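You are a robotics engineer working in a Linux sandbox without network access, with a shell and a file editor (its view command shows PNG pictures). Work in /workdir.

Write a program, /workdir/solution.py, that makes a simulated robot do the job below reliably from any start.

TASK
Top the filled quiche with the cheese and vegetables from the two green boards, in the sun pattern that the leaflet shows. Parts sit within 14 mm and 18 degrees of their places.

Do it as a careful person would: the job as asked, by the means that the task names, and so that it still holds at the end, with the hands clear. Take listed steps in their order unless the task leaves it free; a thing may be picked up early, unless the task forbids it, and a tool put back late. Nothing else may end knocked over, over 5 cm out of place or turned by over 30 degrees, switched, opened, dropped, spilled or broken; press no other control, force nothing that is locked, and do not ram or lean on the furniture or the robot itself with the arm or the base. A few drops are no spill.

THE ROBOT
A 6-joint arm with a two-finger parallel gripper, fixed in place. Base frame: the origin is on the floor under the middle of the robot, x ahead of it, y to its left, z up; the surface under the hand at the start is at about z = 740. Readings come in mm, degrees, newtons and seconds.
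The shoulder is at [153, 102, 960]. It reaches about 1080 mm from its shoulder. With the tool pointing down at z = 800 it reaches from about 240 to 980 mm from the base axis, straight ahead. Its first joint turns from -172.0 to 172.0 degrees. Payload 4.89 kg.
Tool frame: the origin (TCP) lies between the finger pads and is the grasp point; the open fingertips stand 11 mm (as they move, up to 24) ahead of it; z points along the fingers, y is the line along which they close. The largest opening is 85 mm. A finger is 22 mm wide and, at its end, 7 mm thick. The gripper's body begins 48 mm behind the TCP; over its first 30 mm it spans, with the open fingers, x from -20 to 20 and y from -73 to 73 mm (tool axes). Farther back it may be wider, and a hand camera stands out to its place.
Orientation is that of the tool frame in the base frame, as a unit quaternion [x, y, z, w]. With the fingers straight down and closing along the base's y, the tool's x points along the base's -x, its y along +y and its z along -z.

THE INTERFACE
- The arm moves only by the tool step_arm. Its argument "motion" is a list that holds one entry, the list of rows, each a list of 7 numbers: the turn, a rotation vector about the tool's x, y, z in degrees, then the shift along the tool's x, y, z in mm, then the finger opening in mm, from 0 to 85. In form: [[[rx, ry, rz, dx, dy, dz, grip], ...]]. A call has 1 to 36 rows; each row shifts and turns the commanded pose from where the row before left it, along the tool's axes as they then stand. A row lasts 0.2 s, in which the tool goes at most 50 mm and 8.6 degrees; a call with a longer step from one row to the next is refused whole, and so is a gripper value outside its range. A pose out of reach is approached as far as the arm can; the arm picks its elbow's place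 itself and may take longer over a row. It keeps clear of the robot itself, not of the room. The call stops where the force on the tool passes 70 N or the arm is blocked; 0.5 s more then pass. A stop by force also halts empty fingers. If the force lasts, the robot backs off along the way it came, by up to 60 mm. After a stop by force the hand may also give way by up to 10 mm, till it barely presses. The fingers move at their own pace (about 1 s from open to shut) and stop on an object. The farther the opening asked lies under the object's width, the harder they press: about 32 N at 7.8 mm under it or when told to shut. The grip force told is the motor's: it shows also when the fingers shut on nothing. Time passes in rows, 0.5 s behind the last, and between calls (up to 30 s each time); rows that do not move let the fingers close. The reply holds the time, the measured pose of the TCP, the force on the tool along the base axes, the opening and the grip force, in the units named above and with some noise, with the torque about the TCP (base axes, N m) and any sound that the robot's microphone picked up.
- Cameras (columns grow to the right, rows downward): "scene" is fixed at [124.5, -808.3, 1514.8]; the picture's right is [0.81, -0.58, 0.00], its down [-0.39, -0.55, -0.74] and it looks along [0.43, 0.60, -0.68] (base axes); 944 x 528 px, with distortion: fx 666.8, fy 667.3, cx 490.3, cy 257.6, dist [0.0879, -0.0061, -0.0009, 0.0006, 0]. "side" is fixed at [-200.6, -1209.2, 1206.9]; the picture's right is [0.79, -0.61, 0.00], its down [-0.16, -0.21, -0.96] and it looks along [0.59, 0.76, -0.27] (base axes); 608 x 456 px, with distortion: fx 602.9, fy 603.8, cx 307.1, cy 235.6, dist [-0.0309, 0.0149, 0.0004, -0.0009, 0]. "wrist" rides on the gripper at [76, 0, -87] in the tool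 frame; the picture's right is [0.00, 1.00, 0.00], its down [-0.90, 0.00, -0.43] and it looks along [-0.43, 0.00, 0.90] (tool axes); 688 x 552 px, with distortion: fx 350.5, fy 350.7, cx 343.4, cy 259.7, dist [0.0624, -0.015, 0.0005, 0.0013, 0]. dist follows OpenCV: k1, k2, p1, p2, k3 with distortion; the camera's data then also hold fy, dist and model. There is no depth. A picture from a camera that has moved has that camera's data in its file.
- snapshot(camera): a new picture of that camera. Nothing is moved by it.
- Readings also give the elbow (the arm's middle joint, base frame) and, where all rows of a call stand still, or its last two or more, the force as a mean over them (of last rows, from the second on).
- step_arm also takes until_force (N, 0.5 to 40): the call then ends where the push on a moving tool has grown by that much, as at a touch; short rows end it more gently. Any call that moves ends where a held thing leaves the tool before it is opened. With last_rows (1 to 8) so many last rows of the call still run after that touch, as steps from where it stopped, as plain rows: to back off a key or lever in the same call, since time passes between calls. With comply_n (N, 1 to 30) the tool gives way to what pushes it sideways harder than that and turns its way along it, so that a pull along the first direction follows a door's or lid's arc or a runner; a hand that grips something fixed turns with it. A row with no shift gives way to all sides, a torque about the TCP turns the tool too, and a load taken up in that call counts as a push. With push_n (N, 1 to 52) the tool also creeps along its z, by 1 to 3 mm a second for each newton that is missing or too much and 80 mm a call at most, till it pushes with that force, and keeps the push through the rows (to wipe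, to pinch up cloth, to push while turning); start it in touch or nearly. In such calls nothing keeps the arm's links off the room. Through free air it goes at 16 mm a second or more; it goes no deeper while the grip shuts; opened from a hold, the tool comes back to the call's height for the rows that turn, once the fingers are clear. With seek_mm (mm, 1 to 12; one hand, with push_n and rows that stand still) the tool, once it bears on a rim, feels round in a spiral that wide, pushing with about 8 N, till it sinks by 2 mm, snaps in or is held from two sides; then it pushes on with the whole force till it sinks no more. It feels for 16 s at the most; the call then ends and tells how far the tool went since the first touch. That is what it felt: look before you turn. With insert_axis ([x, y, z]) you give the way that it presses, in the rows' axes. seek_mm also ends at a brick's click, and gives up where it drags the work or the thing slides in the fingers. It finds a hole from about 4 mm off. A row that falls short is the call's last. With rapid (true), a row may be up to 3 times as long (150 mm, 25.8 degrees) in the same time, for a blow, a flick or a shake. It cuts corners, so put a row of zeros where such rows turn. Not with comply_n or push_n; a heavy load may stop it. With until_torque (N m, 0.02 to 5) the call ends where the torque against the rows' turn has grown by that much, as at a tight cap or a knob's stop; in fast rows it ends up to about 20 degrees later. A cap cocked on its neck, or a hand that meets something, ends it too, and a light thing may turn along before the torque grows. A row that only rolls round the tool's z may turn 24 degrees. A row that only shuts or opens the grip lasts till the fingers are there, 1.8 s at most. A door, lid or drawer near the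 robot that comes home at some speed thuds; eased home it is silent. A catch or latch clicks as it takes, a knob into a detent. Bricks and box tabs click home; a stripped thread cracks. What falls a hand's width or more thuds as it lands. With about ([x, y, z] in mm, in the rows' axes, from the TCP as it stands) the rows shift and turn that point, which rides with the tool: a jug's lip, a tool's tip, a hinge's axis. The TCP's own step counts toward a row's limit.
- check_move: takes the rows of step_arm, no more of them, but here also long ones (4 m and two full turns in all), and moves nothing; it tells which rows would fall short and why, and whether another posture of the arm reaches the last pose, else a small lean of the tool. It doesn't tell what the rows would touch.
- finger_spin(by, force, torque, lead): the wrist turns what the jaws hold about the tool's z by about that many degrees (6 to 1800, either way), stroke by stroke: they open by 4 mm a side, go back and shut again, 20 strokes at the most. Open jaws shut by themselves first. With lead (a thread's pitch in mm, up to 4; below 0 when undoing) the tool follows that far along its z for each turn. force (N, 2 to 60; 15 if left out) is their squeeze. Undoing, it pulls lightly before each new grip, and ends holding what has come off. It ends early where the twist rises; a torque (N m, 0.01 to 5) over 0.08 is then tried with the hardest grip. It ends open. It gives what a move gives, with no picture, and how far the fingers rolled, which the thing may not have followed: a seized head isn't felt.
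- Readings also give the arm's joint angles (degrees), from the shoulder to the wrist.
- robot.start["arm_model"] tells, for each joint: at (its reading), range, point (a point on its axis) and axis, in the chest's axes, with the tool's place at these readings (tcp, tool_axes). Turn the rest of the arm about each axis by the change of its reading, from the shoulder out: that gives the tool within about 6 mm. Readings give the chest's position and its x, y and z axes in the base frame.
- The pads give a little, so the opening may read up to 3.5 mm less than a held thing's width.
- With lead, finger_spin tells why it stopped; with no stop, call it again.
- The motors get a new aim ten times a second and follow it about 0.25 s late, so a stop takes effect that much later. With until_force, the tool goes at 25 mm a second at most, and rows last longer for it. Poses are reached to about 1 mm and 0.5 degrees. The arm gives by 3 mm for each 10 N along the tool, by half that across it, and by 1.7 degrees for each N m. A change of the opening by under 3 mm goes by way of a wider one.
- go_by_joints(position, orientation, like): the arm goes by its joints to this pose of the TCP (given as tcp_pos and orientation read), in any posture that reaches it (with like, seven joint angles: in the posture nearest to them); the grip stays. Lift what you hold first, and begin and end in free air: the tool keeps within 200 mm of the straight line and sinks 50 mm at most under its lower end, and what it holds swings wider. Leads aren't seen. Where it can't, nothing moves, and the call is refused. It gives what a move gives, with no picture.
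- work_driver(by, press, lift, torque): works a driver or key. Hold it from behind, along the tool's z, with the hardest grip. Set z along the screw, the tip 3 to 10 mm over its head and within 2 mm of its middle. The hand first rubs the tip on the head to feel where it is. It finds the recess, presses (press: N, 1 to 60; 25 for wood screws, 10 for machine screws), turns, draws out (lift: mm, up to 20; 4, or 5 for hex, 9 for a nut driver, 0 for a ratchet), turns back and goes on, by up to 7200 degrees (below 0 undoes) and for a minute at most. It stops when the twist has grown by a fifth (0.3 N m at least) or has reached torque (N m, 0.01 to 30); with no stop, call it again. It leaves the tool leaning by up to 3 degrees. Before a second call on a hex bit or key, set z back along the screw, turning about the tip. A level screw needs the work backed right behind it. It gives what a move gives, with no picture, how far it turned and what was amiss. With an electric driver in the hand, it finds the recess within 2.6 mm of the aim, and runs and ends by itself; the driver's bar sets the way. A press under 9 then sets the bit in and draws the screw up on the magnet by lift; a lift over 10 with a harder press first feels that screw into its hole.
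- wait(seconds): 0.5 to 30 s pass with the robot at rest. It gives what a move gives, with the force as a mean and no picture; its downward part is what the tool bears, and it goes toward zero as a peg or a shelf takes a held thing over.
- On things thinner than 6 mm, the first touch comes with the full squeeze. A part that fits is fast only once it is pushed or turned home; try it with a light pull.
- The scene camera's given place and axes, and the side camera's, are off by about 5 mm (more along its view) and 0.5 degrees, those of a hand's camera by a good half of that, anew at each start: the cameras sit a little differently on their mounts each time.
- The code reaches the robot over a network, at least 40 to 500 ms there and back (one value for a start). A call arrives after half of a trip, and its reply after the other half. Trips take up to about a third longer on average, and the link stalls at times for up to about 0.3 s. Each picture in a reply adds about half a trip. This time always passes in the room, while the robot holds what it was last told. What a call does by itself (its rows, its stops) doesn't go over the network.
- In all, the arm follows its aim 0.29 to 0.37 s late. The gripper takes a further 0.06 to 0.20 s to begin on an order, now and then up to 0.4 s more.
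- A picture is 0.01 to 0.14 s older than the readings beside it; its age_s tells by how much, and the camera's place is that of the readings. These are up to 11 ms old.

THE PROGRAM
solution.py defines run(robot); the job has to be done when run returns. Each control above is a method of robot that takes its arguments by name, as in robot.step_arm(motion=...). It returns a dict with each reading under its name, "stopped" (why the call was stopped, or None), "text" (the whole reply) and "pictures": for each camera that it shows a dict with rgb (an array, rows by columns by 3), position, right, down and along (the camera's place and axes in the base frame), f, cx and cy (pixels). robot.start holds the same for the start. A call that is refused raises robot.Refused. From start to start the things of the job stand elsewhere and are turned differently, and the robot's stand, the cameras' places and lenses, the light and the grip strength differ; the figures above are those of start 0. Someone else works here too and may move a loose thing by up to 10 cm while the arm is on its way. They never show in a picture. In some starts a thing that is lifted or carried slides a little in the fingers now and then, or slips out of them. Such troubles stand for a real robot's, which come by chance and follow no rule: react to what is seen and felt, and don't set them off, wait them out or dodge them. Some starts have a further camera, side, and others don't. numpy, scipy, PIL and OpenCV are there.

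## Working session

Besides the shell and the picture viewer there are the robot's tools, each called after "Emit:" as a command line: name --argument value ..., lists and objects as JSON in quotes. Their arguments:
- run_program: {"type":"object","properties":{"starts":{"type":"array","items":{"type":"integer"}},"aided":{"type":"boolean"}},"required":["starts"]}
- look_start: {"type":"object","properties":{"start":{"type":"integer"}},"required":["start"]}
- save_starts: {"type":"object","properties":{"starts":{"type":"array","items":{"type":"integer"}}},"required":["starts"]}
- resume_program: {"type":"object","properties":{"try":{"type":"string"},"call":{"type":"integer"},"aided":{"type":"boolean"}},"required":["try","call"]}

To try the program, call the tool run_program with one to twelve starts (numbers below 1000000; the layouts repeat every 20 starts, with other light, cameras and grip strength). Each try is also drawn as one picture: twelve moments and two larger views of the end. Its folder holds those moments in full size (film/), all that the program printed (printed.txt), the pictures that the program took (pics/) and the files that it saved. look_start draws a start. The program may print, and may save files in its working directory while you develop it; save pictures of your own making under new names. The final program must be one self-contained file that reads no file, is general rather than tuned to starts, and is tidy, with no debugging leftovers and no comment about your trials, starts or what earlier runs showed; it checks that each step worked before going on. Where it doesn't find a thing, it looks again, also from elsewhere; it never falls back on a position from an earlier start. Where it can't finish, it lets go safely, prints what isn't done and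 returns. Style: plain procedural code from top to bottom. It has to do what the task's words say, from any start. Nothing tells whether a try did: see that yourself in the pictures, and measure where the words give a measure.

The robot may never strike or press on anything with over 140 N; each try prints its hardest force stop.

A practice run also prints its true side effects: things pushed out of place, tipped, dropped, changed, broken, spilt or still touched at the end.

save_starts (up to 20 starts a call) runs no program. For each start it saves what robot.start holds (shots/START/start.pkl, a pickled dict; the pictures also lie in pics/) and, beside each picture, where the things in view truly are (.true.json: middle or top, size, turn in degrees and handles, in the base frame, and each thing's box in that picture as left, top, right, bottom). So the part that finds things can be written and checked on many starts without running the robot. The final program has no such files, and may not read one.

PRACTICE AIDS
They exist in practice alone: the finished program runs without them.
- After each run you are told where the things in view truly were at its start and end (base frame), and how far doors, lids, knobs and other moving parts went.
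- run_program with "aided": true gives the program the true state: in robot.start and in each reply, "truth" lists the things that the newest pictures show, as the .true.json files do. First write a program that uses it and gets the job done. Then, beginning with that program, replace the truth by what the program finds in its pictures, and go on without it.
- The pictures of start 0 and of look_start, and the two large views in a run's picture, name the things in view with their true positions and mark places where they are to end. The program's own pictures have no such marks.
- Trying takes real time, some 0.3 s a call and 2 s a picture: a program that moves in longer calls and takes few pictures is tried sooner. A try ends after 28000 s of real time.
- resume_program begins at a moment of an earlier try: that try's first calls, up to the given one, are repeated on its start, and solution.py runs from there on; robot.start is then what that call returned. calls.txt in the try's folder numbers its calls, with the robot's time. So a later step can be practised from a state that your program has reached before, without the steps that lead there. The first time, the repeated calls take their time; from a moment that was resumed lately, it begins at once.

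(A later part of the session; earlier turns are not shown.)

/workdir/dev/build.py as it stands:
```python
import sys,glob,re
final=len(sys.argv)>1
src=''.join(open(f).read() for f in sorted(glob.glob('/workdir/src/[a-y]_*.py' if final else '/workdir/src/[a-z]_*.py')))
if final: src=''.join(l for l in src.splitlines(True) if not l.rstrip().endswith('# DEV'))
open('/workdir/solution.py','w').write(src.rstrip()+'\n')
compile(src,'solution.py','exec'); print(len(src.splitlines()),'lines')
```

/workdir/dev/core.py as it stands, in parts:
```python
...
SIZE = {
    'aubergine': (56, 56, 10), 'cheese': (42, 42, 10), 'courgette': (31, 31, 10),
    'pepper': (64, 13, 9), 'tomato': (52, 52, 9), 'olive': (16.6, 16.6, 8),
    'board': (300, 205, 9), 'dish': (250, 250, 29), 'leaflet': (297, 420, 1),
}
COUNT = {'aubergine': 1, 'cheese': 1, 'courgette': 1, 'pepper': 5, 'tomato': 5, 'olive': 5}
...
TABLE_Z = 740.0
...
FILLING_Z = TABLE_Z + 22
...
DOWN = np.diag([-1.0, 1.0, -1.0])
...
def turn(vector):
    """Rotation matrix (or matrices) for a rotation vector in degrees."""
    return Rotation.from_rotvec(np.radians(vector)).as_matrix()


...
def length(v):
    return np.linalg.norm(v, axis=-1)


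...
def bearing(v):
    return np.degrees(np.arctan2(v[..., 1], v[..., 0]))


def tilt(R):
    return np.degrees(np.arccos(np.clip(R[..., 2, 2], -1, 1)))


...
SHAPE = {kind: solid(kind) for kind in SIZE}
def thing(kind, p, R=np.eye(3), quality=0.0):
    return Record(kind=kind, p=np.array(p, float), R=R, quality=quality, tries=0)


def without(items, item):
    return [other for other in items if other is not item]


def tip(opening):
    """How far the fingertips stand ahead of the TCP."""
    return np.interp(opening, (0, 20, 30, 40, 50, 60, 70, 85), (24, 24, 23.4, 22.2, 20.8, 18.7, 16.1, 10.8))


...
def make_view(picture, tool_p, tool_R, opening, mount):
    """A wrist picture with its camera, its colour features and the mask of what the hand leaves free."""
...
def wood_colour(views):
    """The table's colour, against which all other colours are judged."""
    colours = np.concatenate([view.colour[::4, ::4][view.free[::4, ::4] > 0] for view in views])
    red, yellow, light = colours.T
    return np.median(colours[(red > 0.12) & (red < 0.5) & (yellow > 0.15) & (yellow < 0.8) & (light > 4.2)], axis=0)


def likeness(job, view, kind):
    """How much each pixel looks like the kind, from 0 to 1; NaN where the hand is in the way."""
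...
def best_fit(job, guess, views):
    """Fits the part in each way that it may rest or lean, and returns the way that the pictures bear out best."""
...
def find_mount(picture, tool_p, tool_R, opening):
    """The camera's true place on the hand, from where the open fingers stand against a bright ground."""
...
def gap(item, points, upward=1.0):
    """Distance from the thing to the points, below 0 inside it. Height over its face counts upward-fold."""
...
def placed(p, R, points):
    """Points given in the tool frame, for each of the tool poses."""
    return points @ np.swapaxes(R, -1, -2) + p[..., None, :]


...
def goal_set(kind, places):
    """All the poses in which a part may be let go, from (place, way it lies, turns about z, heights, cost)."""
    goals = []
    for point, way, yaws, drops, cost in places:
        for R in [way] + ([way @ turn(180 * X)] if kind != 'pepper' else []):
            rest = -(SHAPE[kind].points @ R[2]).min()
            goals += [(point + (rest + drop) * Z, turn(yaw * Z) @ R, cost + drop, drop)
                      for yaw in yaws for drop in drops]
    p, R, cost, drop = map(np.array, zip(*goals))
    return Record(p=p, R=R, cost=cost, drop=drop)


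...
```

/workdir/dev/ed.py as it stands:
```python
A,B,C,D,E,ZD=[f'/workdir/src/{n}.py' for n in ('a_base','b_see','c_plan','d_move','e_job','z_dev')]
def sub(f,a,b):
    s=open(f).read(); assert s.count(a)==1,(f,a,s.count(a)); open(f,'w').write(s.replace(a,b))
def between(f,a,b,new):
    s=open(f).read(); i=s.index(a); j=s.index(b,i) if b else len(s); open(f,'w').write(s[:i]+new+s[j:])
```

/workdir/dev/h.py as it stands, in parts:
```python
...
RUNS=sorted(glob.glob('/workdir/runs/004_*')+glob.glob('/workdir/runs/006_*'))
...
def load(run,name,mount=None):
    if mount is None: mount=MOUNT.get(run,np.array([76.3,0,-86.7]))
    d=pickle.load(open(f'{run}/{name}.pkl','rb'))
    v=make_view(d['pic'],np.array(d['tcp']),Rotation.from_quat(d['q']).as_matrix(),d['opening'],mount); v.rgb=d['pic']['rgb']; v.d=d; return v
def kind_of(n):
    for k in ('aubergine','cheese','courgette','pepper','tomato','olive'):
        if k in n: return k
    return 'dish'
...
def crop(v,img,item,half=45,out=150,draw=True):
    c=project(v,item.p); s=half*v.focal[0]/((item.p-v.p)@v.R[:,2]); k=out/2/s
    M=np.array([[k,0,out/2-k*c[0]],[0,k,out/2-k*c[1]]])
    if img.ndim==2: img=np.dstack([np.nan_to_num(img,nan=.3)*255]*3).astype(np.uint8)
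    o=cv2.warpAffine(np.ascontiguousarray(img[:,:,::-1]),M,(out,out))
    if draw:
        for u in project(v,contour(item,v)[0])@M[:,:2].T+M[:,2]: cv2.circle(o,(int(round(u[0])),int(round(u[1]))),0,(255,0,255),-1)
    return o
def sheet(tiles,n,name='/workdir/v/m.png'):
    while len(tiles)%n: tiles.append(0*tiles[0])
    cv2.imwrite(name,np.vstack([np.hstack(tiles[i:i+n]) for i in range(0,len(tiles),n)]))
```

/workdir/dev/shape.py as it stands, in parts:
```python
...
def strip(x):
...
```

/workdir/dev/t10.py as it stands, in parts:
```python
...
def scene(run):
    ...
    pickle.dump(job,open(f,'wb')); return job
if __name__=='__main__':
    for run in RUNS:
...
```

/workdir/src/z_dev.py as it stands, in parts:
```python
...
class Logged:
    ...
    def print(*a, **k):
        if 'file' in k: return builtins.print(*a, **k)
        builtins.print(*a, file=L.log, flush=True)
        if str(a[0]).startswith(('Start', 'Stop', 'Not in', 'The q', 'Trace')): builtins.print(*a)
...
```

Emit:
run_program --starts '[20,21,29,38]' --aided true

```text
start 20: the program ran to its end; ended at 51 s after 31 calls; force stops 0; side effects: sun aubergine is still touched; picture: runs/010_start20/film.png
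truly, at the start (base frame, mm): filled quiche middle [637.0, -112.0, 754.0], turned -86.0 degrees; aubergine slice middle [626.0, 123.0, 754.0], turned -61.0 degrees; goat cheese slice middle [771.0, -348.0, 750.0], turned -102.0 degrees; courgette slice middle [677.0, -469.0, 754.0], turned 171.0 degrees; thick tomato slice middle [604.0, 358.0, 744.0], turned 149.0 degrees; yellow pepper strip middle [442.0, -354.0, 750.0], turned 177.0 degrees; black olive ring middle [802.0, -408.0, 744.0], turned 95.0 degrees; thick tomato slice middle [463.0, 275.0, 753.0], turned -72.0 degrees; yellow pepper strip middle [635.0, -307.0, 753.0], turned 137.0 degrees; black olive ring middle [436.0, -135.0, 744.0], turned -40.0 degrees; thick tomato slice middle [604.0, 216.0, 753.0], turned 10.0 degrees; yellow pepper strip middle [444.0, -466.0, 751.0], turned 35.0 degrees; black olive ring middle [470.0, -308.0, 753.0], turned 35.0 degrees; thick tomato slice middle [474.0, 155.0, 753.0], turned 48.0 degrees; yellow pepper strip middle [618.0, -577.0, 744.0], turned -25.0 degrees; black olive ring middle [714.0, -409.0, 753.0], turned -128.0 degrees
truly, at the end (base frame, mm): filled quiche middle [637.0, -112.0, 754.0], turned -86.0 degrees; aubergine slice middle [636.0, -110.0, 795.0], turned -92.0 degrees; goat cheese slice middle [771.0, -348.0, 750.0], turned -102.0 degrees; courgette slice middle [677.0, -469.0, 754.0], turned 171.0 degrees; thick tomato slice middle [604.0, 358.0, 744.0], turned 149.0 degrees; yellow pepper strip middle [442.0, -354.0, 750.0], turned 177.0 degrees; black olive ring middle [802.0, -408.0, 744.0], turned 95.0 degrees; thick tomato slice middle [463.0, 275.0, 753.0], turned -72.0 degrees; yellow pepper strip middle [635.0, -307.0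, 753.0], turned 137.0 degrees; black olive ring middle [436.0, -135.0, 744.0], turned -40.0 degrees; thick tomato slice middle [604.0, 216.0, 753.0], turned 10.0 degrees; yellow pepper strip middle [444.0, -466.0, 751.0], turned 35.0 degrees; black olive ring middle [470.0, -308.0, 753.0], turned 35.0 degrees; thick tomato slice middle [474.0, 155.0, 753.0], turned 48.0 degrees; yellow pepper strip middle [618.0, -577.0, 744.0], turned -25.0 degrees; black olive ring middle [714.0, -409.0, 753.0], turned -128.0 degrees
Traceback (most recent call last):
  File "solution.py", line 1145, in run
    real_run(L)
    ~~~~~~~~^^^
  File "solution.py", line 1096, in run
    if not all(lay(job, kind) for kind in COUNT):
           ~~~^^^^^^^^^^^^^^^^^^^^^^^^^^^^^^^^^^
  File "solution.py", line 1096, in <genexpr>
    if not all(lay(job, kind) for kind in COUNT):
               ~~~^^^^^^^^^^^
  File "solution.py", line 1058, in lay
    move_part(job, part)
    ~~~~~~~~~^^^^^^^^^^^
  File "solution.py", line 1027, in move_part
    put_down(job, part, plan, aside)
    ~~~~~~~~^^^^^^^^^^^^^^^^^^^^^^^^
  File "solution.py", line 989, in put_down
    goals.cost += length(goals.p - place.part_p) / 50 + length(turn_vector(goals.R @ place.part_R.T)) / 30
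numpy._core._exceptions._UFuncOutputCastingError: Cannot cast ufunc 'add' output from dtype('float64') to dtype('int64') with casting rule 'same_kind'

calls 31 clock 50.9 cpu 11

start 21: the program ran to its end; ended at 57 s after 31 calls; force stops 0; side effects: sun aubergine is still touched; picture: runs/010_start21/film.png
truly, at the start (base frame, mm): filled quiche middle [676.0, -100.0, 754.0], turned -90.0 degrees; aubergine slice middle [803.0, 105.0, 754.0], turned -29.0 degrees; goat cheese slice middle [909.0, -398.0, 745.0], turned -156.0 degrees; courgette slice middle [762.0, -516.0, 745.0], turned -149.0 degrees; thick tomato slice middle [531.0, 376.0, 744.0], turned -39.0 degrees; yellow pepper strip middle [477.0, -61.0, 744.0], turned 67.0 degrees; black olive ring middle [853.0, -545.0, 744.0], turned -89.0 degrees; thick tomato slice middle [582.0, 276.0, 750.0], turned -68.0 degrees; yellow pepper strip middle [492.0, -443.0, 747.0], turned 97.0 degrees; black olive ring middle [523.0, -174.0, 744.0], turned -49.0 degrees; thick tomato slice middle [606.0, 161.0, 753.0], turned -110.0 degrees; yellow pepper strip middle [775.0, -408.0, 753.0], turned -96.0 degrees; black olive ring middle [661.0, -387.0, 753.0], turned 146.0 degrees; thick tomato slice middle [700.0, 80.0, 753.0], turned 101.0 degrees; yellow pepper strip middle [492.0, -255.0, 744.0], turned -147.0 degrees; black olive ring middle [841.0, -276.0, 744.0], turned -34.0 degrees
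truly, at the end (base frame, mm): filled quiche middle [676.0, -100.0, 754.0], turned -90.0 degrees; aubergine slice middle [675.0, -97.0, 799.0], turned -44.0 degrees; goat cheese slice middle [909.0, -398.0, 745.0], turned -156.0 degrees; courgette slice middle [762.0, -516.0, 745.0], turned -149.0 degrees; thick tomato slice middle [531.0, 376.0, 744.0], turned -39.0 degrees; yellow pepper strip middle [477.0, -61.0, 744.0], turned 67.0 degrees; black olive ring middle [853.0, -545.0, 744.0], turned -89.0 degrees; thick tomato slice middle [582.0, 276.0, 750.0], turned -68.0 degrees; yellow pepper strip middle [492.0, -443.0, 747.0], turned 97.0 degrees; black olive ring middle [523.0, -174.0, 744.0], turned -49.0 degrees; thick tomato slice middle [606.0, 161.0, 753.0], turned -110.0 degrees; yellow pepper strip middle [775.0, -408.0, 753.0], turned -96.0 degrees; black olive ring middle [661.0, -387.0, 753.0], turned 146.0 degrees; thick tomato slice middle [700.0, 80.0, 753.0], turned 101.0 degrees; yellow pepper strip middle [492.0, -255.0, 744.0], turned -147.0 degrees; black olive ring middle [841.0, -276.0, 744.0], turned -34.0 degrees
Traceback (most recent call last):
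  File "solution.py", line 1145, in run
    real_run(L)
    ~~~~~~~~^^^
  File "solution.py", line 1096, in run
    if not all(lay(job, kind) for kind in COUNT):
           ~~~^^^^^^^^^^^^^^^^^^^^^^^^^^^^^^^^^^
  File "solution.py", line 1096, in <genexpr>
    if not all(lay(job, kind) for kind in COUNT):
               ~~~^^^^^^^^^^^
  File "solution.py", line 1058, in lay
    move_part(job, part)
    ~~~~~~~~~^^^^^^^^^^^
  File "solution.py", line 1027, in move_part
    put_down(job, part, plan, aside)
    ~~~~~~~~^^^^^^^^^^^^^^^^^^^^^^^^
  File "solution.py", line 989, in put_down
    goals.cost += length(goals.p - place.part_p) / 50 + length(turn_vector(goals.R @ place.part_R.T)) / 30
numpy._core._exceptions._UFuncOutputCastingError: Cannot cast ufunc 'add' output from dtype('float64') to dtype('int64') with casting rule 'same_kind'

calls 31 clock 56.5 cpu 11

start 29: the program ran to its end; ended at 55 s after 31 calls; force stops 0; side effects: sun aubergine is still touched; picture: runs/010_start29/film.png
truly, at the start (base frame, mm): filled quiche middle [726.0, 0.0, 754.0], turned -90.0 degrees; aubergine slice middle [852.0, 245.0, 754.0], turned -173.0 degrees; goat cheese slice middle [714.0, -171.0, 754.0], turned 4.0 degrees; courgette slice middle [676.0, -322.0, 754.0], turned -104.0 degrees; thick tomato slice middle [609.0, 398.0, 749.0], turned -96.0 degrees; yellow pepper strip middle [747.0, -389.0, 750.0], turned -122.0 degrees; black olive ring middle [941.0, -156.0, 744.0], turned 53.0 degrees; thick tomato slice middle [737.0, 180.0, 753.0], turned -77.0 degrees; yellow pepper strip middle [637.0, -405.0, 745.0], turned 23.0 degrees; black olive ring middle [525.0, -39.0, 744.0], turned -177.0 degrees; thick tomato slice middle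 [973.0, 360.0, 744.0], turned 20.0 degrees; yellow pepper strip middle [948.0, -339.0, 744.0], turned -124.0 degrees; black olive ring middle [893.0, -200.0, 744.0], turned 157.0 degrees; thick tomato slice middle [730.0, 308.0, 753.0], turned -147.0 degrees; yellow pepper strip middle [784.0, -147.0, 744.0], turned 178.0 degrees; black olive ring middle [881.0, -97.0, 744.0], turned 15.0 degrees
truly, at the end (base frame, mm): filled quiche middle [726.0, 0.0, 754.0], turned -90.0 degrees; aubergine slice middle [726.0, 0.0, 794.0], turned 158.0 degrees; goat cheese slice middle [714.0, -171.0, 754.0], turned 4.0 degrees; courgette slice middle [676.0, -322.0, 754.0], turned -104.0 degrees; thick tomato slice middle [609.0, 398.0, 749.0], turned -96.0 degrees; yellow pepper strip middle [747.0, -389.0, 750.0], turned -122.0 degrees; black olive ring middle [941.0, -156.0, 744.0], turned 53.0 degrees; thick tomato slice middle [737.0, 180.0, 753.0], turned -77.0 degrees; yellow pepper strip middle [637.0, -405.0, 745.0], turned 23.0 degrees; black olive ring middle [525.0, -39.0, 744.0], turned -177.0 degrees; thick tomato slice middle [973.0, 360.0, 744.0], turned 20.0 degrees; yellow pepper strip middle [948.0, -339.0, 744.0], turned -124.0 degrees; black olive ring middle [893.0, -200.0, 744.0], turned 157.0 degrees; thick tomato slice middle [730.0, 308.0, 753.0], turned -147.0 degrees; yellow pepper strip middle [784.0, -147.0, 744.0], turned 178.0 degrees; black olive ring middle [881.0, -97.0, 744.0], turned 15.0 degrees
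Traceback (most recent call last):
  File "solution.py", line 1145, in run
    real_run(L)
    ~~~~~~~~^^^
  File "solution.py", line 1096, in run
    if not all(lay(job, kind) for kind in COUNT):
           ~~~^^^^^^^^^^^^^^^^^^^^^^^^^^^^^^^^^^
  File "solution.py", line 1096, in <genexpr>
    if not all(lay(job, kind) for kind in COUNT):
               ~~~^^^^^^^^^^^
  File "solution.py", line 1058, in lay
    move_part(job, part)
    ~~~~~~~~~^^^^^^^^^^^
  File "solution.py", line 1027, in move_part
    put_down(job, part, plan, aside)
    ~~~~~~~~^^^^^^^^^^^^^^^^^^^^^^^^
  File "solution.py", line 989, in put_down
    goals.cost += length(goals.p - place.part_p) / 50 + length(turn_vector(goals.R @ place.part_R.T)) / 30
numpy._core._exceptions._UFuncOutputCastingError: Cannot cast ufunc 'add' output from dtype('float64') to dtype('int64') with casting rule 'same_kind'

calls 31 clock 54.5 cpu 10

start 38: the program ran to its end; ended at 57 s after 31 calls; force stops 0; side effects: sun aubergine is still touched; picture: runs/010_start38/film.png
truly, at the start (base frame, mm): filled quiche middle [776.0, -50.0, 754.0], turned -90.0 degrees; aubergine slice middle [811.0, 161.0, 754.0], turned -149.0 degrees; goat cheese slice middle [736.0, -318.0, 754.0], turned 170.0 degrees; courgette slice middle [701.0, -211.0, 752.0], turned 17.0 degrees; thick tomato slice middle [604.0, 26.0, 744.0], turned -7.0 degrees; yellow pepper strip middle [593.0, -102.0, 744.0], turned 153.0 degrees; black olive ring middle [615.0, -468.0, 744.0], turned -175.0 degrees; thick tomato slice middle [693.0, 153.0, 753.0], turned 40.0 degrees; yellow pepper strip middle [587.0, -290.0, 750.0], turned 177.0 degrees; black olive ring middle [595.0, -342.0, 749.0], turned -85.0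 degrees; thick tomato slice middle [952.0, 441.0, 744.0], turned 112.0 degrees; yellow pepper strip middle [761.0, -555.0, 744.0], turned -89.0 degrees; black olive ring middle [882.0, -323.0, 753.0], turned 32.0 degrees; thick tomato slice middle [703.0, 271.0, 753.0], turned -87.0 degrees; yellow pepper strip middle [770.0, -464.0, 745.0], turned 28.0 degrees; black olive ring middle [834.0, -209.0, 749.0], turned -27.0 degrees
truly, at the end (base frame, mm): filled quiche middle [776.0, -50.0, 754.0], turned -90.0 degrees; aubergine slice middle [775.0, -49.0, 795.0], turned -164.0 degrees; goat cheese slice middle [736.0, -318.0, 754.0], turned 170.0 degrees; courgette slice middle [701.0, -211.0, 752.0], turned 17.0 degrees; thick tomato slice middle [604.0, 26.0, 744.0], turned -7.0 degrees; yellow pepper strip middle [593.0, -102.0, 744.0], turned 153.0 degrees; black olive ring middle [615.0, -468.0, 744.0], turned -175.0 degrees; thick tomato slice middle [693.0, 153.0, 753.0], turned 40.0 degrees; yellow pepper strip middle [587.0, -290.0, 750.0], turned 177.0 degrees; black olive ring middle [595.0, -342.0, 749.0], turned -85.0 degrees; thick tomato slice middle [952.0, 441.0, 744.0], turned 112.0 degrees; yellow pepper strip middle [761.0, -555.0, 744.0], turned -89.0 degrees; black olive ring middle [882.0, -323.0, 753.0], turned 32.0 degrees; thick tomato slice middle [703.0, 271.0, 753.0], turned -87.0 degrees; yellow pepper strip middle [770.0, -464.0, 745.0], turned 28.0 degrees; black olive ring middle [834.0, -209.0, 749.0], turned -27.0 degrees
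Traceback (most recent call last):
  File "solution.py", line 1145, in run
    real_run(L)
    ~~~~~~~~^^^
  File "solution.py", line 1096, in run
    if not all(lay(job, kind) for kind in COUNT):
           ~~~^^^^^^^^^^^^^^^^^^^^^^^^^^^^^^^^^^
  File "solution.py", line 1096, in <genexpr>
    if not all(lay(job, kind) for kind in COUNT):
               ~~~^^^^^^^^^^^
  File "solution.py", line 1058, in lay
    move_part(job, part)
    ~~~~~~~~~^^^^^^^^^^^
  File "solution.py", line 1027, in move_part
    put_down(job, part, plan, aside)
    ~~~~~~~~^^^^^^^^^^^^^^^^^^^^^^^^
  File "solution.py", line 989, in put_down
    goals.cost += length(goals.p - place.part_p) / 50 + length(turn_vector(goals.R @ place.part_R.T)) / 30
numpy._core._exceptions._UFuncOutputCastingError: Cannot cast ufunc 'add' output from dtype('float64') to dtype('int64') with casting rule 'same_kind'

calls 31 clock 56.7 cpu 10
```

```bash
cd /workdir; python - <<'EOF'
import sys; sys.path.insert(0,'dev')
from ed import *
sub(C,"return Record(p=p, R=R, cost=cost, drop=drop)","return Record(p=p, R=R, cost=cost.astype(float), drop=drop)")
EOF
cat > dev/mock.py <<'EOF'
# kinematic mock with oracle perception: exercises the job logic only
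from t10 import *
import core, copy, traceback
def mock(run, seed=0, slip=0.0, verbose=False):
    W=scene(run); rng=np.random.default_rng(seed)
    for p in W.parts: p.tries=0
    for kind in COUNT:
        while sum(p.kind==kind for p in W.parts)<COUNT[kind]:
            b=W.boards[rng.integers(2)]; q=b.p+b.R@np.r_[rng.uniform(-110,110),rng.uniform(-70,70),4.5+SIZE[kind][2]/2]
            if min(gap(o,q) for o in W.parts)>45: W.parts.append(thing(kind,q,turn(rng.uniform(0,360)*Z)))
    S=Record(p=np.array([531.,-246,987]),R=DOWN.copy(),op=85.,held=None,calls=0,shots=0,minclear=99)
    def settle(part):
        up=part.R[2]; yaw=bearing(part.R[:,0])
        if part.kind=='pepper': part.R=turn(yaw*Z)@turn((0 if tilt(part.R)<60 else 180 if tilt(part.R)>120 else 90*np.sign(up[1]))*X)
        else: part.R=turn(yaw*Z)
        z=TABLE_Z
        for o in W.boards+without(W.parts,part):
            if gap(o,np.r_[part.p[:2],o.p[2]])<0 and o.p[2]<part.p[2]: z=max(z,o.p[2]+SIZE[o.kind][2]/2)
        if length((part.p-W.dish.p)[:2])<115: z=max(z,FILLING_Z)
        part.p=np.r_[part.p[:2],z-(SHAPE[part.kind].points@part.R[2]).min()]
    class Rob:
        Refused=KeyError
        def reply(s,stopped=None): return dict(tcp_pos=S.p.copy(),orientation=Rotation.from_matrix(S.R).as_quat(),opening=S.op,stopped=stopped,force=[0,0,0],finger_force=20. if S.held else 0.,pictures=dict(wrist=dict(position=S.p+S.R@W.mount)))
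        def step_arm(s,motion,until_force=None):
            S.calls+=1; assert 1<=len(motion[0])<=36
            for row in motion[0]:
                assert length(np.array(row[:3]))<=8.6 and length(np.array(row[3:6]))<=50 and 0<=row[6]<=85, row
                S.p=S.p+S.R@row[3:6]; S.R=S.R@turn(np.array(row[:3]))
                if S.held:
                    part,p,R=S.held; part.p=S.p+S.R@p; part.R=S.R@R
                    if row[6]>S.op: S.held=None; settle(part); S.op=row[6]
                    elif rng.random()<slip: S.held=None; settle(part); S.op=row[6]; return s.reply('left the tool')
                    elif until_force:
                        q=copy.copy(part); keep=W.parts; W.parts=without(W.parts,part); low=(part.p[2]+(SHAPE[part.kind].points@part.R[2]).min()); settle(q); W.parts=keep
                        if low<q.p[2]+(SHAPE[q.kind].points@q.R[2]).min(): return s.reply('force')
                else:
                    for part in W.parts:
                        loc=(placed(part.p,part.R,SHAPE[part.kind].points)-S.p)@S.R
                        m=(abs(loc[:,0])<11)&(loc[:,2]<tip(row[6]))&(abs(loc[:,1])<S.op/2)
                        if m.sum()>5 and np.ptp(loc[m,1])>row[6]:
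                            S.op=np.ptp(loc[m,1]); S.held=(part,S.R.T@(part.p-S.p),S.R.T@part.R); break
                    else: S.op=row[6]
            return s.reply()
        def snapshot(s,camera): S.shots+=1; return s.reply()
    def fake_fit(job,guess,views,*a,**k):
        c=[o for o in W.parts+W.boards+[W.dish,W.leaflet] if o.kind==guess.kind and length(o.p-guess.p)<14]
        if not c: return thing(guess.kind,guess.p,guess.R,0.1)
        o=min(c,key=lambda o:length(o.p-guess.p)); return thing(o.kind,o.p+rng.normal(0,.3,3),o.R,0.9)
    core.make_view=lambda pic,p,R,op,m: Record(p=p+R@m); core.fit=core.best_fit=fake_fit; core.wood_colour=lambda v:0
    core.spot_dish=lambda j,v:copy.copy(W.dish); core.spot_boards=lambda j,v:copy.deepcopy(W.boards); core.spot_table=lambda j,v:W.table; core.spot_leaflet=lambda j,v:W.leaflet
    core.find_mount=lambda *a:(W.mount,0.1); core.shows=lambda *a:True
    core.spot=lambda j,v,kind,c,half:[thing(kind,o.p+rng.normal(0,2,3),turn(bearing(o.R[:,0])*Z),0.9) for o in W.parts if o.kind==kind and (abs(o.p-c)[:2]<half).all()]
    out=[]; core.print=lambda *a,**k: out.append(' '.join(map(str,a)))
    rob=Rob(); rob.start=rob.reply(); t=time.time()
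    try: core.run(rob)
    except Exception: out.append(traceback.format_exc())
    print(run[-8:],'calls',S.calls,'shots',S.shots,'moves',sum(l.startswith('plan') for l in out),'cpu',round(time.time()-t),[l for l in out if l.startswith(('Sta','Sto','Not','The','Tra'))])
    if verbose: print('\n'.join(out))
if __name__=='__main__':
    for run in RUNS:
        if any(run.endswith('start'+a) for a in sys.argv[2:]) or len(sys.argv)<3: mock(run,slip=abs(float(sys.argv[1])),verbose=sys.argv[1][0]=='-')
EOF
cd dev; (python mock.py 0 20 18 > /tmp/m1 &  python mock.py 0.01 9 27 >/tmp/m2; wait); cat /tmp/m1 /tmp/m2
```

```text
_start18 calls 386 shots 165 moves 22 cpu 39 ['The quiche is topped.']
_start20 calls 318 shots 137 moves 18 cpu 21 ['The quiche is topped.']
4_start9 calls 379 shots 162 moves 22 cpu 29 ['Starting over, because the move ended early (left the tool).', 'The quiche is topped.']
_start27 calls 419 shots 176 moves 26 cpu 28 ['Starting over, because the move ended early (left the tool).', 'Starting over, because the courgette slipped out of the fingers.', 'Starting over, because the move ended early (left the tool).', 'Starting over, because the move ended early (left the tool).', 'Starting over, because the move ended early (left the tool).', 'Starting over, because the move ended early (left the tool).', 'The quiche is topped.']
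```

```bash
cd /workdir; python dev/build.py
```

```text
1148 lines
```

Emit:
run_program --starts '[20,21,38]' --aided true

```text
start 20: the program ran to its end; ended at 1316 s after 987 calls; force stops 0; side effects: none; picture: runs/011_start20/film.png
truly, at the start (base frame, mm): filled quiche middle [637.0, -112.0, 754.0], turned -86.0 degrees; aubergine slice middle [626.0, 123.0, 754.0], turned -61.0 degrees; goat cheese slice middle [771.0, -348.0, 750.0], turned -102.0 degrees; courgette slice middle [677.0, -469.0, 754.0], turned 171.0 degrees; thick tomato slice middle [604.0, 358.0, 744.0], turned 149.0 degrees; yellow pepper strip middle [442.0, -354.0, 750.0], turned 177.0 degrees; black olive ring middle [802.0, -408.0, 744.0], turned 95.0 degrees; thick tomato slice middle [463.0, 275.0, 753.0], turned -72.0 degrees; yellow pepper strip middle [635.0, -307.0, 753.0], turned 137.0 degrees; black olive ring middle [436.0, -135.0, 744.0], turned -40.0 degrees; thick tomato slice middle [604.0, 216.0, 753.0], turned 10.0 degrees; yellow pepper strip middle [444.0, -466.0, 751.0], turned 35.0 degrees; black olive ring middle [470.0, -308.0, 753.0], turned 35.0 degrees; thick tomato slice middle [474.0, 155.0, 753.0], turned 48.0 degrees; yellow pepper strip middle [618.0, -577.0, 744.0], turned -25.0 degrees; black olive ring middle [714.0, -409.0, 753.0], turned -128.0 degrees
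truly, at the end (base frame, mm): filled quiche middle [637.0, -112.0, 754.0], turned -86.0 degrees; aubergine slice middle [638.0, -112.0, 768.0], turned -92.0 degrees; goat cheese slice middle [637.0, -112.0, 778.0], turned -132.0 degrees; courgette slice middle [637.0, -111.0, 788.0], turned -166.0 degrees; thick tomato slice middle [661.0, -39.0, 767.0], turned -153.0 degrees; yellow pepper strip middle [615.0, -44.0, 767.0], turned 109.0 degrees; black olive ring middle [606.0, -328.0, 753.0], turned 101.0 degrees; thick tomato slice middle [713.0, -113.0, 767.0], turned -12.0 degrees; yellow pepper strip middle [564.0, -113.0, 767.0], turned 179.0 degrees; black olive ring middle [658.0, -38.0, 776.0], turned -13.0 degrees; thick tomato slice middle [576.0, -158.0, 767.0], turned 3.0 degrees; yellow pepper strip middle [693.0, -151.0, 767.0], turned -40.0 degrees; black olive ring middle [661.0, -185.0, 776.0], turned 53.0 degrees; thick tomato slice middle [660.0, -184.0, 767.0], turned 6.0 degrees; yellow pepper strip middle [618.0, -178.0, 767.0], turned -109.0 degrees; black olive ring middle [575.0, -67.0, 776.0], turned -44.0 degrees
Not in place: 1 x olive
calls 987 clock 1316.3 cpu 126

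start 21: the program ran to its end; ended at 1643 s after 1048 calls; force stops 0; side effects: none; picture: runs/011_start21/film.png
truly, at the start (base frame, mm): filled quiche middle [676.0, -100.0, 754.0], turned -90.0 degrees; aubergine slice middle [803.0, 105.0, 754.0], turned -29.0 degrees; goat cheese slice middle [909.0, -398.0, 745.0], turned -156.0 degrees; courgette slice middle [762.0, -516.0, 745.0], turned -149.0 degrees; thick tomato slice middle [531.0, 376.0, 744.0], turned -39.0 degrees; yellow pepper strip middle [477.0, -61.0, 744.0], turned 67.0 degrees; black olive ring middle [853.0, -545.0, 744.0], turned -89.0 degrees; thick tomato slice middle [582.0, 276.0, 750.0], turned -68.0 degrees; yellow pepper strip middle [492.0, -443.0, 747.0], turned 97.0 degrees; black olive ring middle [523.0, -174.0, 744.0], turned -49.0 degrees; thick tomato slice middle [606.0, 161.0, 753.0], turned -110.0 degrees; yellow pepper strip middle [775.0, -408.0, 753.0], turned -96.0 degrees; black olive ring middle [661.0, -387.0, 753.0], turned 146.0 degrees; thick tomato slice middle [700.0, 80.0, 753.0], turned 101.0 degrees; yellow pepper strip middle [492.0, -255.0, 744.0], turned -147.0 degrees; black olive ring middle [841.0, -276.0, 744.0], turned -34.0 degrees
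truly, at the end (base frame, mm): filled quiche middle [676.0, -100.0, 754.0], turned -90.0 degrees; aubergine slice middle [675.0, -100.0, 768.0], turned -43.0 degrees; goat cheese slice middle [676.0, -101.0, 778.0], turned -141.0 degrees; courgette slice middle [675.0, -100.0, 788.0], turned -115.0 degrees; thick tomato slice middle [698.0, -172.0, 767.0], turned -141.0 degrees; yellow pepper strip middle [602.0, -100.0, 767.0], turned 179.0 degrees; black olive ring middle [634.0, -391.0, 753.0], turned -90.0 degrees; thick tomato slice middle [701.0, -28.0, 767.0], turned 111.0 degrees; yellow pepper strip middle [655.0, -166.0, 767.0], turned -106.0 degrees; black olive ring middle [612.0, -146.0, 776.0], turned -41.0 degrees; thick tomato slice middle [613.0, -146.0, 767.0], turned -74.0 degrees; yellow pepper strip middle [730.0, -58.0, 767.0], turned 38.0 degrees; black olive ring middle [699.0, -25.0, 776.0], turned 83.0 degrees; thick tomato slice middle [753.0, -100.0, 767.0], turned 101.0 degrees; yellow pepper strip middle [652.0, -32.0, 767.0], turned 109.0 degrees; black olive ring middle [699.0, -173.0, 776.0], turned -32.0 degrees
Starting over, because the move ended early (stopped in row 8: the held thing left the tool; the commanded pose is now the measured one).
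Not in place: 1 x olive
calls 1048 clock 1643.2 cpu 140

start 38: the program ran to its end; ended at 1339 s after 959 calls; force stops 0; side effects: none; picture: runs/011_start38/film.png
truly, at the start (base frame, mm): filled quiche middle [776.0, -50.0, 754.0], turned -90.0 degrees; aubergine slice middle [811.0, 161.0, 754.0], turned -149.0 degrees; goat cheese slice middle [736.0, -318.0, 754.0], turned 170.0 degrees; courgette slice middle [701.0, -211.0, 752.0], turned 17.0 degrees; thick tomato slice middle [604.0, 26.0, 744.0], turned -7.0 degrees; yellow pepper strip middle [593.0, -102.0, 744.0], turned 153.0 degrees; black olive ring middle [615.0, -468.0, 744.0], turned -175.0 degrees; thick tomato slice middle [693.0, 153.0, 753.0], turned 40.0 degrees; yellow pepper strip middle [587.0, -290.0, 750.0], turned 177.0 degrees; black olive ring middle [595.0, -342.0, 749.0], turned -85.0 degrees; thick tomato slice middle [952.0, 441.0, 744.0], turned 112.0 degrees; yellow pepper strip middle [761.0, -555.0, 744.0], turned -89.0 degrees; black olive ring middle [882.0, -323.0, 753.0], turned 32.0 degrees; thick tomato slice middle [703.0, 271.0, 753.0], turned -87.0 degrees; yellow pepper strip middle [770.0, -464.0, 745.0], turned 28.0 degrees; black olive ring middle [834.0, -209.0, 749.0], turned -27.0 degrees
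truly, at the end (base frame, mm): filled quiche middle [776.0, -50.0, 754.0], turned -90.0 degrees; aubergine slice middle [774.0, -48.0, 768.0], turned -165.0 degrees; goat cheese slice middle [774.0, -49.0, 778.0], turned -175.0 degrees; courgette slice middle [773.0, -48.0, 788.0], turned 113.0 degrees; thick tomato slice middle [713.0, -96.0, 767.0], turned 44.0 degrees; yellow pepper strip middle [830.0, -90.0, 767.0], turned -36.0 degrees; black olive ring middle [798.0, -122.0, 776.0], turned -173.0 degrees; thick tomato slice middle [711.0, -3.0, 767.0], turned -25.0 degrees; yellow pepper strip middle [753.0, 18.0, 767.0], turned 108.0 degrees; black olive ring middle [595.0, -342.0, 749.0], turned -85.0 degrees; thick tomato slice middle [800.0, -126.0, 767.0], turned 26.0 degrees; yellow pepper strip middle [755.0, -115.0, 767.0], turned -106.0 degrees; black olive ring middle [712.0, -95.0, 776.0], turned 37.0 degrees; thick tomato slice middle [800.0, 22.0, 767.0], turned -76.0 degrees; yellow pepper strip middle [832.0, -10.0, 767.0], turned 35.0 degrees; black olive ring middle [855.0, -51.0, 776.0], turned 38.0 degrees
Not in place: 1 x olive
calls 959 clock 1338.9 cpu 142
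```

```bash
cd /workdir; grep -v '^    \[' runs/011_start20/log.txt | grep -v TRUTH | cut -c1-170 | awk '/pepper|tomato|olive|in hand/' | sed -n '3,100p' | grep -v '^plan' | head -90
```

```text
  in hand [ 4.1 -0.6  0.3] [-2. -5. -0.] 0.0 30.5 dish [ 637.3 -111.   754.5] 0.98
  examine pepper [ 634.5 -306.6  754.2] -> [ 635.  -306.7  753.5] tilt 0.0 yaw 136.0 q 0.88
  in hand [-2.4  1.2 -0.4] [ 0. -1. -1.] 0.8 12.4 dish [ 636.3 -112.   754.5] 0.96
  examine pepper [ 565.8 -112.   766.5] -> [ 564.2 -112.5  769.9] tilt 4.0 yaw 178.0 q 0.76
  examine pepper [ 441.4 -353.3  750.1] -> [ 441.6 -353.6  749.8] tilt 14.0 yaw 178.0 q 0.87
  in hand [-1.8  0.7 -0.5] [-1. -4.  1.] 0.68 12.5 dish [ 636.9 -110.8  754.5] 0.96
  examine pepper [615.1 -43.8 766.5] -> [615.4 -43.9 766.9] tilt 0.0 yaw 108.0 q 0.85
  examine pepper [ 444.3 -464.2  749. ] -> [ 444.1 -465.6  749.7] tilt 12.0 yaw 34.0 q 0.83
  in hand [-2.9 -0.6 -0.4] [-0.  2.  1.] 0.79 12.4 dish [ 637.1 -110.8  754.5] 0.94
  examine pepper [ 694.1 -152.2  766.5] -> [ 694.1 -151.1  765.8] tilt 0.0 yaw -36.0 q 0.77
  examine pepper [ 771.1 -530.1  747.3] -> [ 772.2 -530.8  744.8] tilt 0.0 yaw -129.0 q 0.86
  in hand [-1.2 -0.9 -0.2] [-0. -0.  1.] 0.75 12.6 dish [ 636.2 -111.6  754.5] 0.9
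  examine pepper [693.2 -70.2 766.5] -> [690.5 -69.8 768.1] tilt 0.0 yaw 36.0 q 0.83
  examine pepper [ 617.5 -575.8  745.9] -> [ 618.2 -576.4  744. ] tilt 0.0 yaw -25.0 q 0.81
  in hand [-1.5 -0.5 -0.1] [-0.  3. -1.] 0.63 12.6 dish [ 638.2 -111.9  754.5] 0.98
  examine pepper [ 616.5 -178.9  766.5] -> [ 617.6 -176.6  767.3] tilt 0.0 yaw -109.0 q 0.86
  examine tomato [474.  156.1 753.3] -> [473.5 155.3 753.4] tilt 0.0 yaw -0.0 q 0.91
  in hand [-0.3  0.6 -0.2] [ 1. -0.  0.] 0.72 51.6 dish [ 638.1 -111.2  754.5] 0.77
  in hand [ 0.2  0.7 -0. ] [0. 1. 0.] 0.57 51.6 dish [ 638.4 -111.1  754.5] 0.77
  examine tomato [ 662.  -183.9  766.5] -> [ 660.7 -183.9  767.8] tilt 0.0 yaw -42.0 q 0.77
  examine tomato [604.  216.7 753.6] -> [603.6 216.5 753.5] tilt 0.0 yaw 0.0 q 0.9
  in hand [-0.7 -0.2  0.1] [-1.  2. -0.] 0.79 51.3 dish [ 636.7 -111.   754.5] 0.73
  in hand [0.2 0.1 0. ] [-2.  1. -0.] 0.77 51.3 dish [ 636.9 -111.7  754.5] 0.73
  examine tomato [ 713.4 -111.7  766.5] -> [ 712.6 -111.4  769.6] tilt 11.0 yaw 13.0 q 0.73
  examine tomato [ 712.6 -111.4  769.6] -> [ 712.4 -111.1  770.9] tilt 9.0 yaw -1.0 q 0.64
  in hand [ 1.5  0.2 -0.2] [ 1. -3.  0.] 0.62 51.4 dish [ 638.1 -111.7  754.5] 0.81
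  examine tomato [ 576.2 -156.7  766.5] -> [ 575.9 -157.7  768.4] tilt 0.0 yaw -24.0 q 0.79
  examine tomato [703.7 281.1 752.1] -> [702.6 280.7 752.4] tilt 15.0 yaw -0.0 q 0.87
  in hand [-1.   0.7 -0.4] [ 2. -2.  0.] 0.72 51.1 dish [ 636.4 -111.3  754.5] 0.96
  examine tomato [574.5 -66.4 766.5] -> [574.5 -66.4 769.6] tilt 11.0 yaw 38.0 q 0.83
  examine tomato [574.5 -66.4 769.6] -> [574.4 -66.7 768.4] tilt 4.0 yaw 39.0 q 0.77
  examine tomato [462.8 275.5 750. ] -> [462.6 275.  753.4] tilt 19.0 yaw 1.0 q 0.83
  in hand [-1.6  0.5 -0.7] [-0. -5. -0.] 0.52 51.7 dish [ 636.9 -111.2  754.5] 0.72
  examine tomato [ 713.4 -111.2  766.5] -> [ 712.2 -112.6  770.3] tilt 9.0 yaw 60.0 q 0.64
  examine tomato [604.  358.9 747. ] -> [603.3 358.7 745.2] tilt 0.0 yaw -0.0 q 0.87
  in hand [1.8 0.1 0.9] [-0.  4. -0.] 0.8 51.3 dish [ 636.7 -112.4  754.5] 0.78
  examine tomato [660.4 -39.6 766.5] -> [661.4 -38.3 768.4] tilt 0.0 yaw 57.0 q 0.66
  examine olive [ 435.6 -134.1  748. ] -> [ 435.9 -134.4  743.9] tilt 0.0 yaw -0.0 q 0.91
  in hand [-1.2  0.7  0. ] [0. 1. 0.] 0.98 17.0 dish [ 636.5 -111.   754.5] 0.97
  examine olive [660.3 -37.7 775. ] -> [658.5 -37.4 776. ] tilt 0.0 yaw 27.0 q 0.85
  examine olive [ 470.3 -307.8  753.4] -> [ 470.1 -307.5  753.6] tilt 0.0 yaw -0.0 q 0.96
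  in hand [-0.1  0.6  0.2] [-0.  3.  0.] 0.79 16.9 dish [ 637.5 -111.3  754.5] 0.98
  examine olive [ 661.3 -184.5  775. ] -> [ 661.6 -184.8  775.9] tilt 0.0 yaw 18.0 q 0.89
  examine olive [ 697.9 -368.8  754.1] -> [ 698.4 -368.6  753.7] tilt 0.0 yaw 1.0 q 0.95
  in hand [ 0.3 -0.   0.4] [-0.  3. -0.] 0.84 16.9 dish [ 636.6 -112.   754.5] 0.96
  examine olive [ 574.3 -157.3  775. ] -> [ 574.5 -157.9  775.7] tilt 0.0 yaw 21.0 q 0.91
  examine olive [ 714.3 -408.6  753.6] -> [ 714.1 -408.3  753.8] tilt 0.0 yaw 1.0 q 0.99
  in hand [1.2 0.1 0.4] [ 0.  1. -0.] 0.99 16.7 dish [ 636.2 -112.1  754.5] 0.97
  examine olive [573.9 -66.8 775. ] -> [575.3 -66.6 775.4] tilt 0.0 yaw 84.0 q 0.87
  examine olive [ 802.  -408.   744.3] -> [ 801.6 -408.2  744.6] tilt 0.0 yaw -1.0 q 0.87
  in hand [0.6 0.5 0.3] [0. 2. 0.] 0.89 17.2 dish [ 636.2 -112.1  754.5] 0.97
  examine olive [ 684.6 -410.8  753. ] -> [ 684.6 -411.   753.9] tilt 0.0 yaw 0.0 q 0.99
  examine olive [ 684.6 -411.   753.9] -> [ 684.7 -411.1  753.5] tilt 0.0 yaw 0.0 q 1.0
  in hand [-0.7  1.2  0.1] [0. 3. 0.] 0.82 16.8 dish [ 636.2 -112.1  754.5] 0.97
  examine olive [ 645.7 -390.9  753. ] -> [ 645.2 -392.2  753.6] tilt 0.0 yaw -0.0 q 0.99
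  examine olive [ 645.2 -392.2  753.6] -> [ 645.  -392.2  753.4] tilt 0.0 yaw -0.0 q 0.98
  in hand [-0.5  1.   0.2] [0. 3. 0.] 0.82 16.7 dish [ 636.2 -112.1  754.5] 0.97
  examine olive [ 645.3 -431.   753. ] -> [ 644.1 -430.6  754.5] tilt 0.0 yaw 0.0 q 0.97
  examine olive [ 644.1 -430.6  754.5] -> [ 644.3 -430.3  753.7] tilt 0.0 yaw -0.0 q 0.95
  in hand [0.5 0.6 0.3] [0. 1. 0.] 0.95 16.9 dish [ 636.2 -112.1  754.5] 0.97
  examine olive [ 665.7 -391.1  753. ] -> [ 665.3 -390.8  753.5] tilt 0.0 yaw 0.0 q 0.99
  examine olive [ 665.3 -390.8  753.5] -> [ 664.8 -390.6  753.8] tilt 0.0 yaw -0.0 q 0.99
  in hand [-0.3  0.8  0.3] [-0.  2.  0.] 0.84 16.8 dish [ 636.2 -112.1  754.5] 0.97
  examine olive [ 665.2 -431.   753. ] -> [ 663.4 -429.8  754. ] tilt 0.0 yaw -0.0 q 0.97
  examine olive [ 663.4 -429.8  754. ] -> [ 663.6 -429.8  753.6] tilt 0.0 yaw -0.0 q 0.98
  in hand [-0.2  0.6  0.3] [0. 3. 0.] 0.81 16.8 dish [ 636.2 -112.1  754.5] 0.97
  examine olive [ 625.8 -410.9  753. ] -> [ 624.7 -411.   753.8] tilt 0.0 yaw 0.0 q 0.96
  examine olive [ 624.7 -411.   753.8] -> [ 624.4 -410.8  753.3] tilt 0.0 yaw -0.0 q 0.96
  in hand [-1.   1.2  0. ] [0. 2. 0.] 0.85 16.7 dish [ 636.2 -112.1  754.5] 0.97
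  examine olive [ 665.6 -411.4  753. ] -> [ 663.6 -411.9  753.9] tilt 0.0 yaw -0.0 q 0.94
  examine olive [ 663.6 -411.9  753.9] -> [ 663.5 -411.9  753.6] tilt 0.0 yaw 0.0 q 1.0
  in hand [-1.3  0.6  0.1] [ 0.  3. -0.] 0.9 16.7 dish [ 636.2 -112.1  754.5] 0.97
  examine olive [ 625.6 -390.9  753. ] -> [ 625.2 -390.9  754. ] tilt 0.0 yaw 0.0 q 0.99
  examine olive [ 625.2 -390.9  754. ] -> [ 625.  -390.6  753.8] tilt 0.0 yaw -0.0 q 0.96
```

View /workdir/runs/011_start20/film.png

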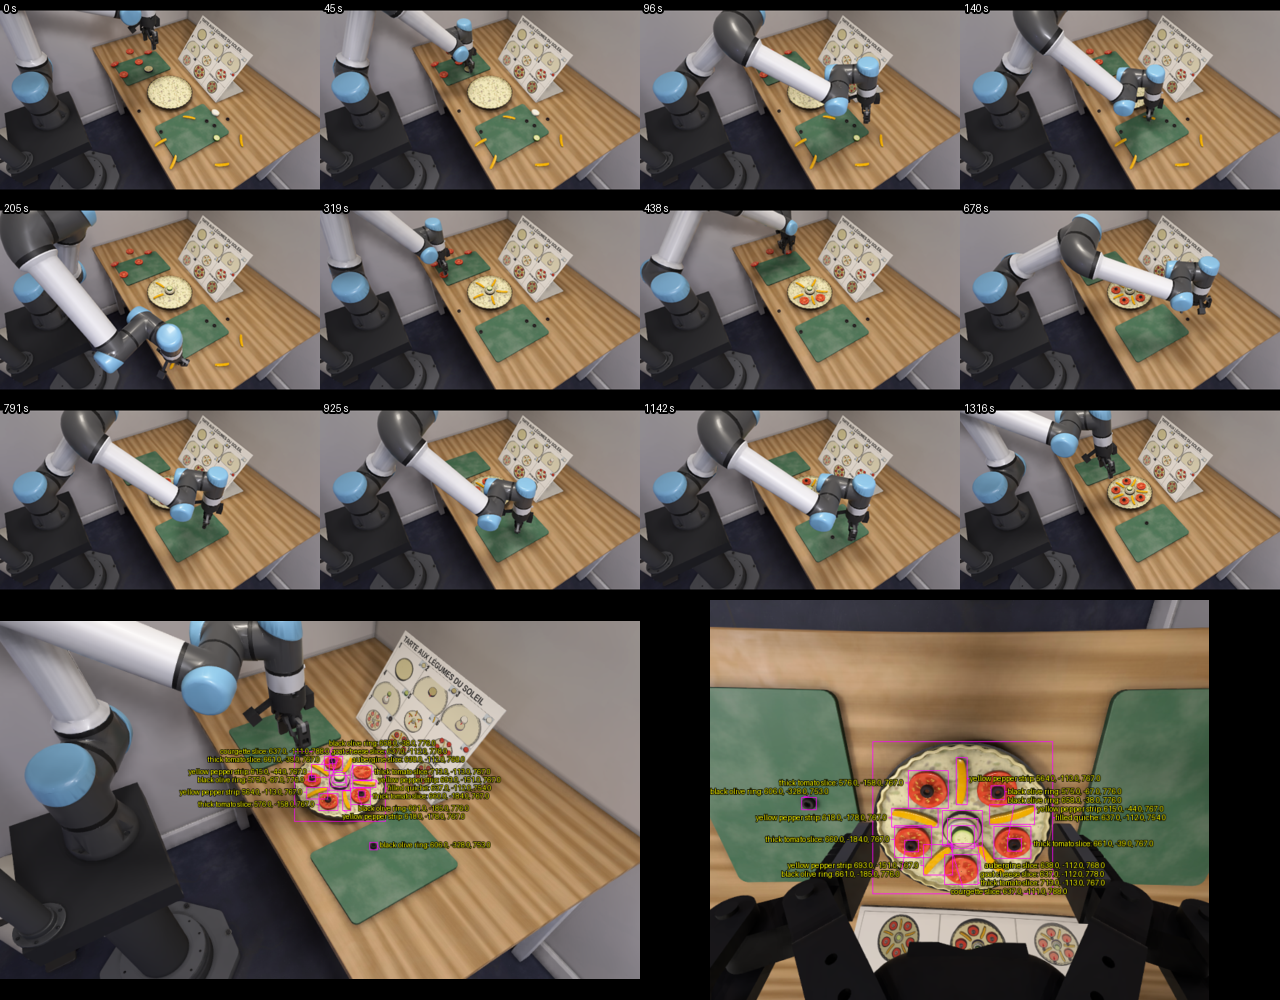

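```bash
cd /workdir; cat > dev/r.py <<'EOF'
# loads the views of a try from its log
from h import *
import re, ast
class Try:
    def __init__(s,name):
        s.dir=glob.glob(f'/workdir/runs/{name}*')[0] if not os.path.isdir(name) else name
        s.lines=open(s.dir+'/log.txt').read().splitlines()
        files=sorted(glob.glob(s.dir+'/pics/*_wrist.png'),key=lambda f:int(os.path.basename(f).split('_')[0]))
        j0=json.load(open(files[0][:-3]+'json')); s.j0=j0
        s.axes=None; s.shots=[]; 
        for i,l in enumerate(s.lines):
            m=re.search(r'tcp=(\[.*?\]) .* op=([\d.-]+)',l)
            if m: tcp,op=np.array(ast.literal_eval(m[1])),min(85,float(m[2]))
            if re.match(r'    \[\d+ snap',l):
                T=[]
                if i+1<len(s.lines) and 'TRUTH' in s.lines[i+1]: T=[Record(kind=kind_of(n),p=np.array(c),yaw=y,tilt=t) for n,c,y,t in ast.literal_eval(s.lines[i+1].split('TRUTH')[1].strip())]
                s.shots.append(Record(file=files[len(s.shots)+1],tcp=tcp,op=op,line=i,truth=T,call=int(l.split('[')[1].split()[0])))
        s.axes=DOWN.T@np.array([j0[k] for k in ('right','down','along')]).T
        s.mount=find_mount(*s.raw(1),np.array([76.3,0,-86.7]))[0] if find_mount.__code__.co_argcount>4 else find_mount(*s.raw(1))[0]
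        s.job=Record(wood=wood_colour([s.view(3)]),mount=s.mount)
    def raw(s,k):
        sh=s.shots[k]; pic=json.load(open(sh.file[:-3]+'json')); pic['rgb']=cv2.imread(sh.file)[:,:,::-1].copy(); pic['position']=np.array(pic['position'])
        pic.setdefault('f',pic.get('fx'))
        R=Rotation.from_matrix(np.array([pic[k] for k in ('right','down','along')]).T@s.axes.T).as_matrix()
        return pic,sh.tcp,R,sh.op
    def view(s,k):
        pic,p,R,op=s.raw(k); v=make_view(pic,p,R,op,s.mount); v.rgb=pic['rgb']; v.tool_R=R; v.tool_p=p; return v
    def events(s,word):
        """(line, shots just before it)"""
        out=[]; last=0
        for i,l in enumerate(s.lines):
            if not l.startswith('    '):
                if word in l: out.append((l,[k for k,sh in enumerate(s.shots) if last<sh.line<i]))
                last=i
        return out
def nums(l): return [np.array(x.split(),float) for x in re.findall(r'\[([-\d. e+]+)\]',l)]
EOF
cat runs/011_start20/pics/002_wrist.json | head -c 700; cat > dev/t12.py <<'EOF'
from r import *
T=Try('011_start20'); print(T.mount)
tiles=[]
for l,ks in T.events('examine tomato'):
    g=nums(l)[0]
    if g[2]<760 or len(ks)!=2: continue
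    V=[T.view(k) for k in ks]; t=min([t for t in T.shots[ks[-1]].truth if t.kind=='tomato'],key=lambda t:length(t.p-g)); it=thing('tomato',t.p)
    f=best_fit(T.job,it,V); print(t.p,t.tilt,(f.p-t.p).round(1),tilt(f.R).round(),np.round(f.dbg,2))
    for v in V: tiles+=[crop(v,v.rgb,it,out=200),crop(v,likeness(T.job,v,'tomato'),it,out=200)]
sheet(tiles,8)
EOF
cd dev; python t12.py
```

```text
{"position": [482.2, -49.2, 1135.7], "right": [-0.001, 1.0, 0.0008], "down": [0.9025, 0.0005, 0.4306], "along": [0.4306, 0.0011, -0.9025], "f": 350.5, "cx": 343.4, "cy": 259.7, "fy": 350.7, "dist": [0.0624, -0.015, 0.0005, 0.0013, 0], "model": "radial", "age_s": 0.047}[ 76.78631344  -2.20321992 -93.27514955]
[ 660. -184.  767.] 0 [0.7 0.1 1.2] 0.0 [0.76 0.84 1.  ]
[ 713. -112.  767.] 0 [-0.1  0.6  2.5] 10.0 [0.54 0.72 0.  ]
[ 576. -158.  767.] 0 [-0.1  0.3  1.7] 0.0 [0.76 0.83 1.  ]Traceback (most recent call last):
  File "/workdir/dev/t12.py", line 7, in <module>
    V=[T.view(k) for k in ks]; t=min([t for t in T.shots[ks[-1]].truth if t.kind=='tomato'],key=lambda t:length(t.p-g)); it=thing('tomato',t.p)
                                 ~~~^^^^^^^^^^^^^^^^^^^^^^^^^^^^^^^^^^^^^^^^^^^^^^^^^^^^^^^^^^^^^^^^^^^^^^^^^^^^^^^^^^^
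ValueError: min() iterable argument is empty
```

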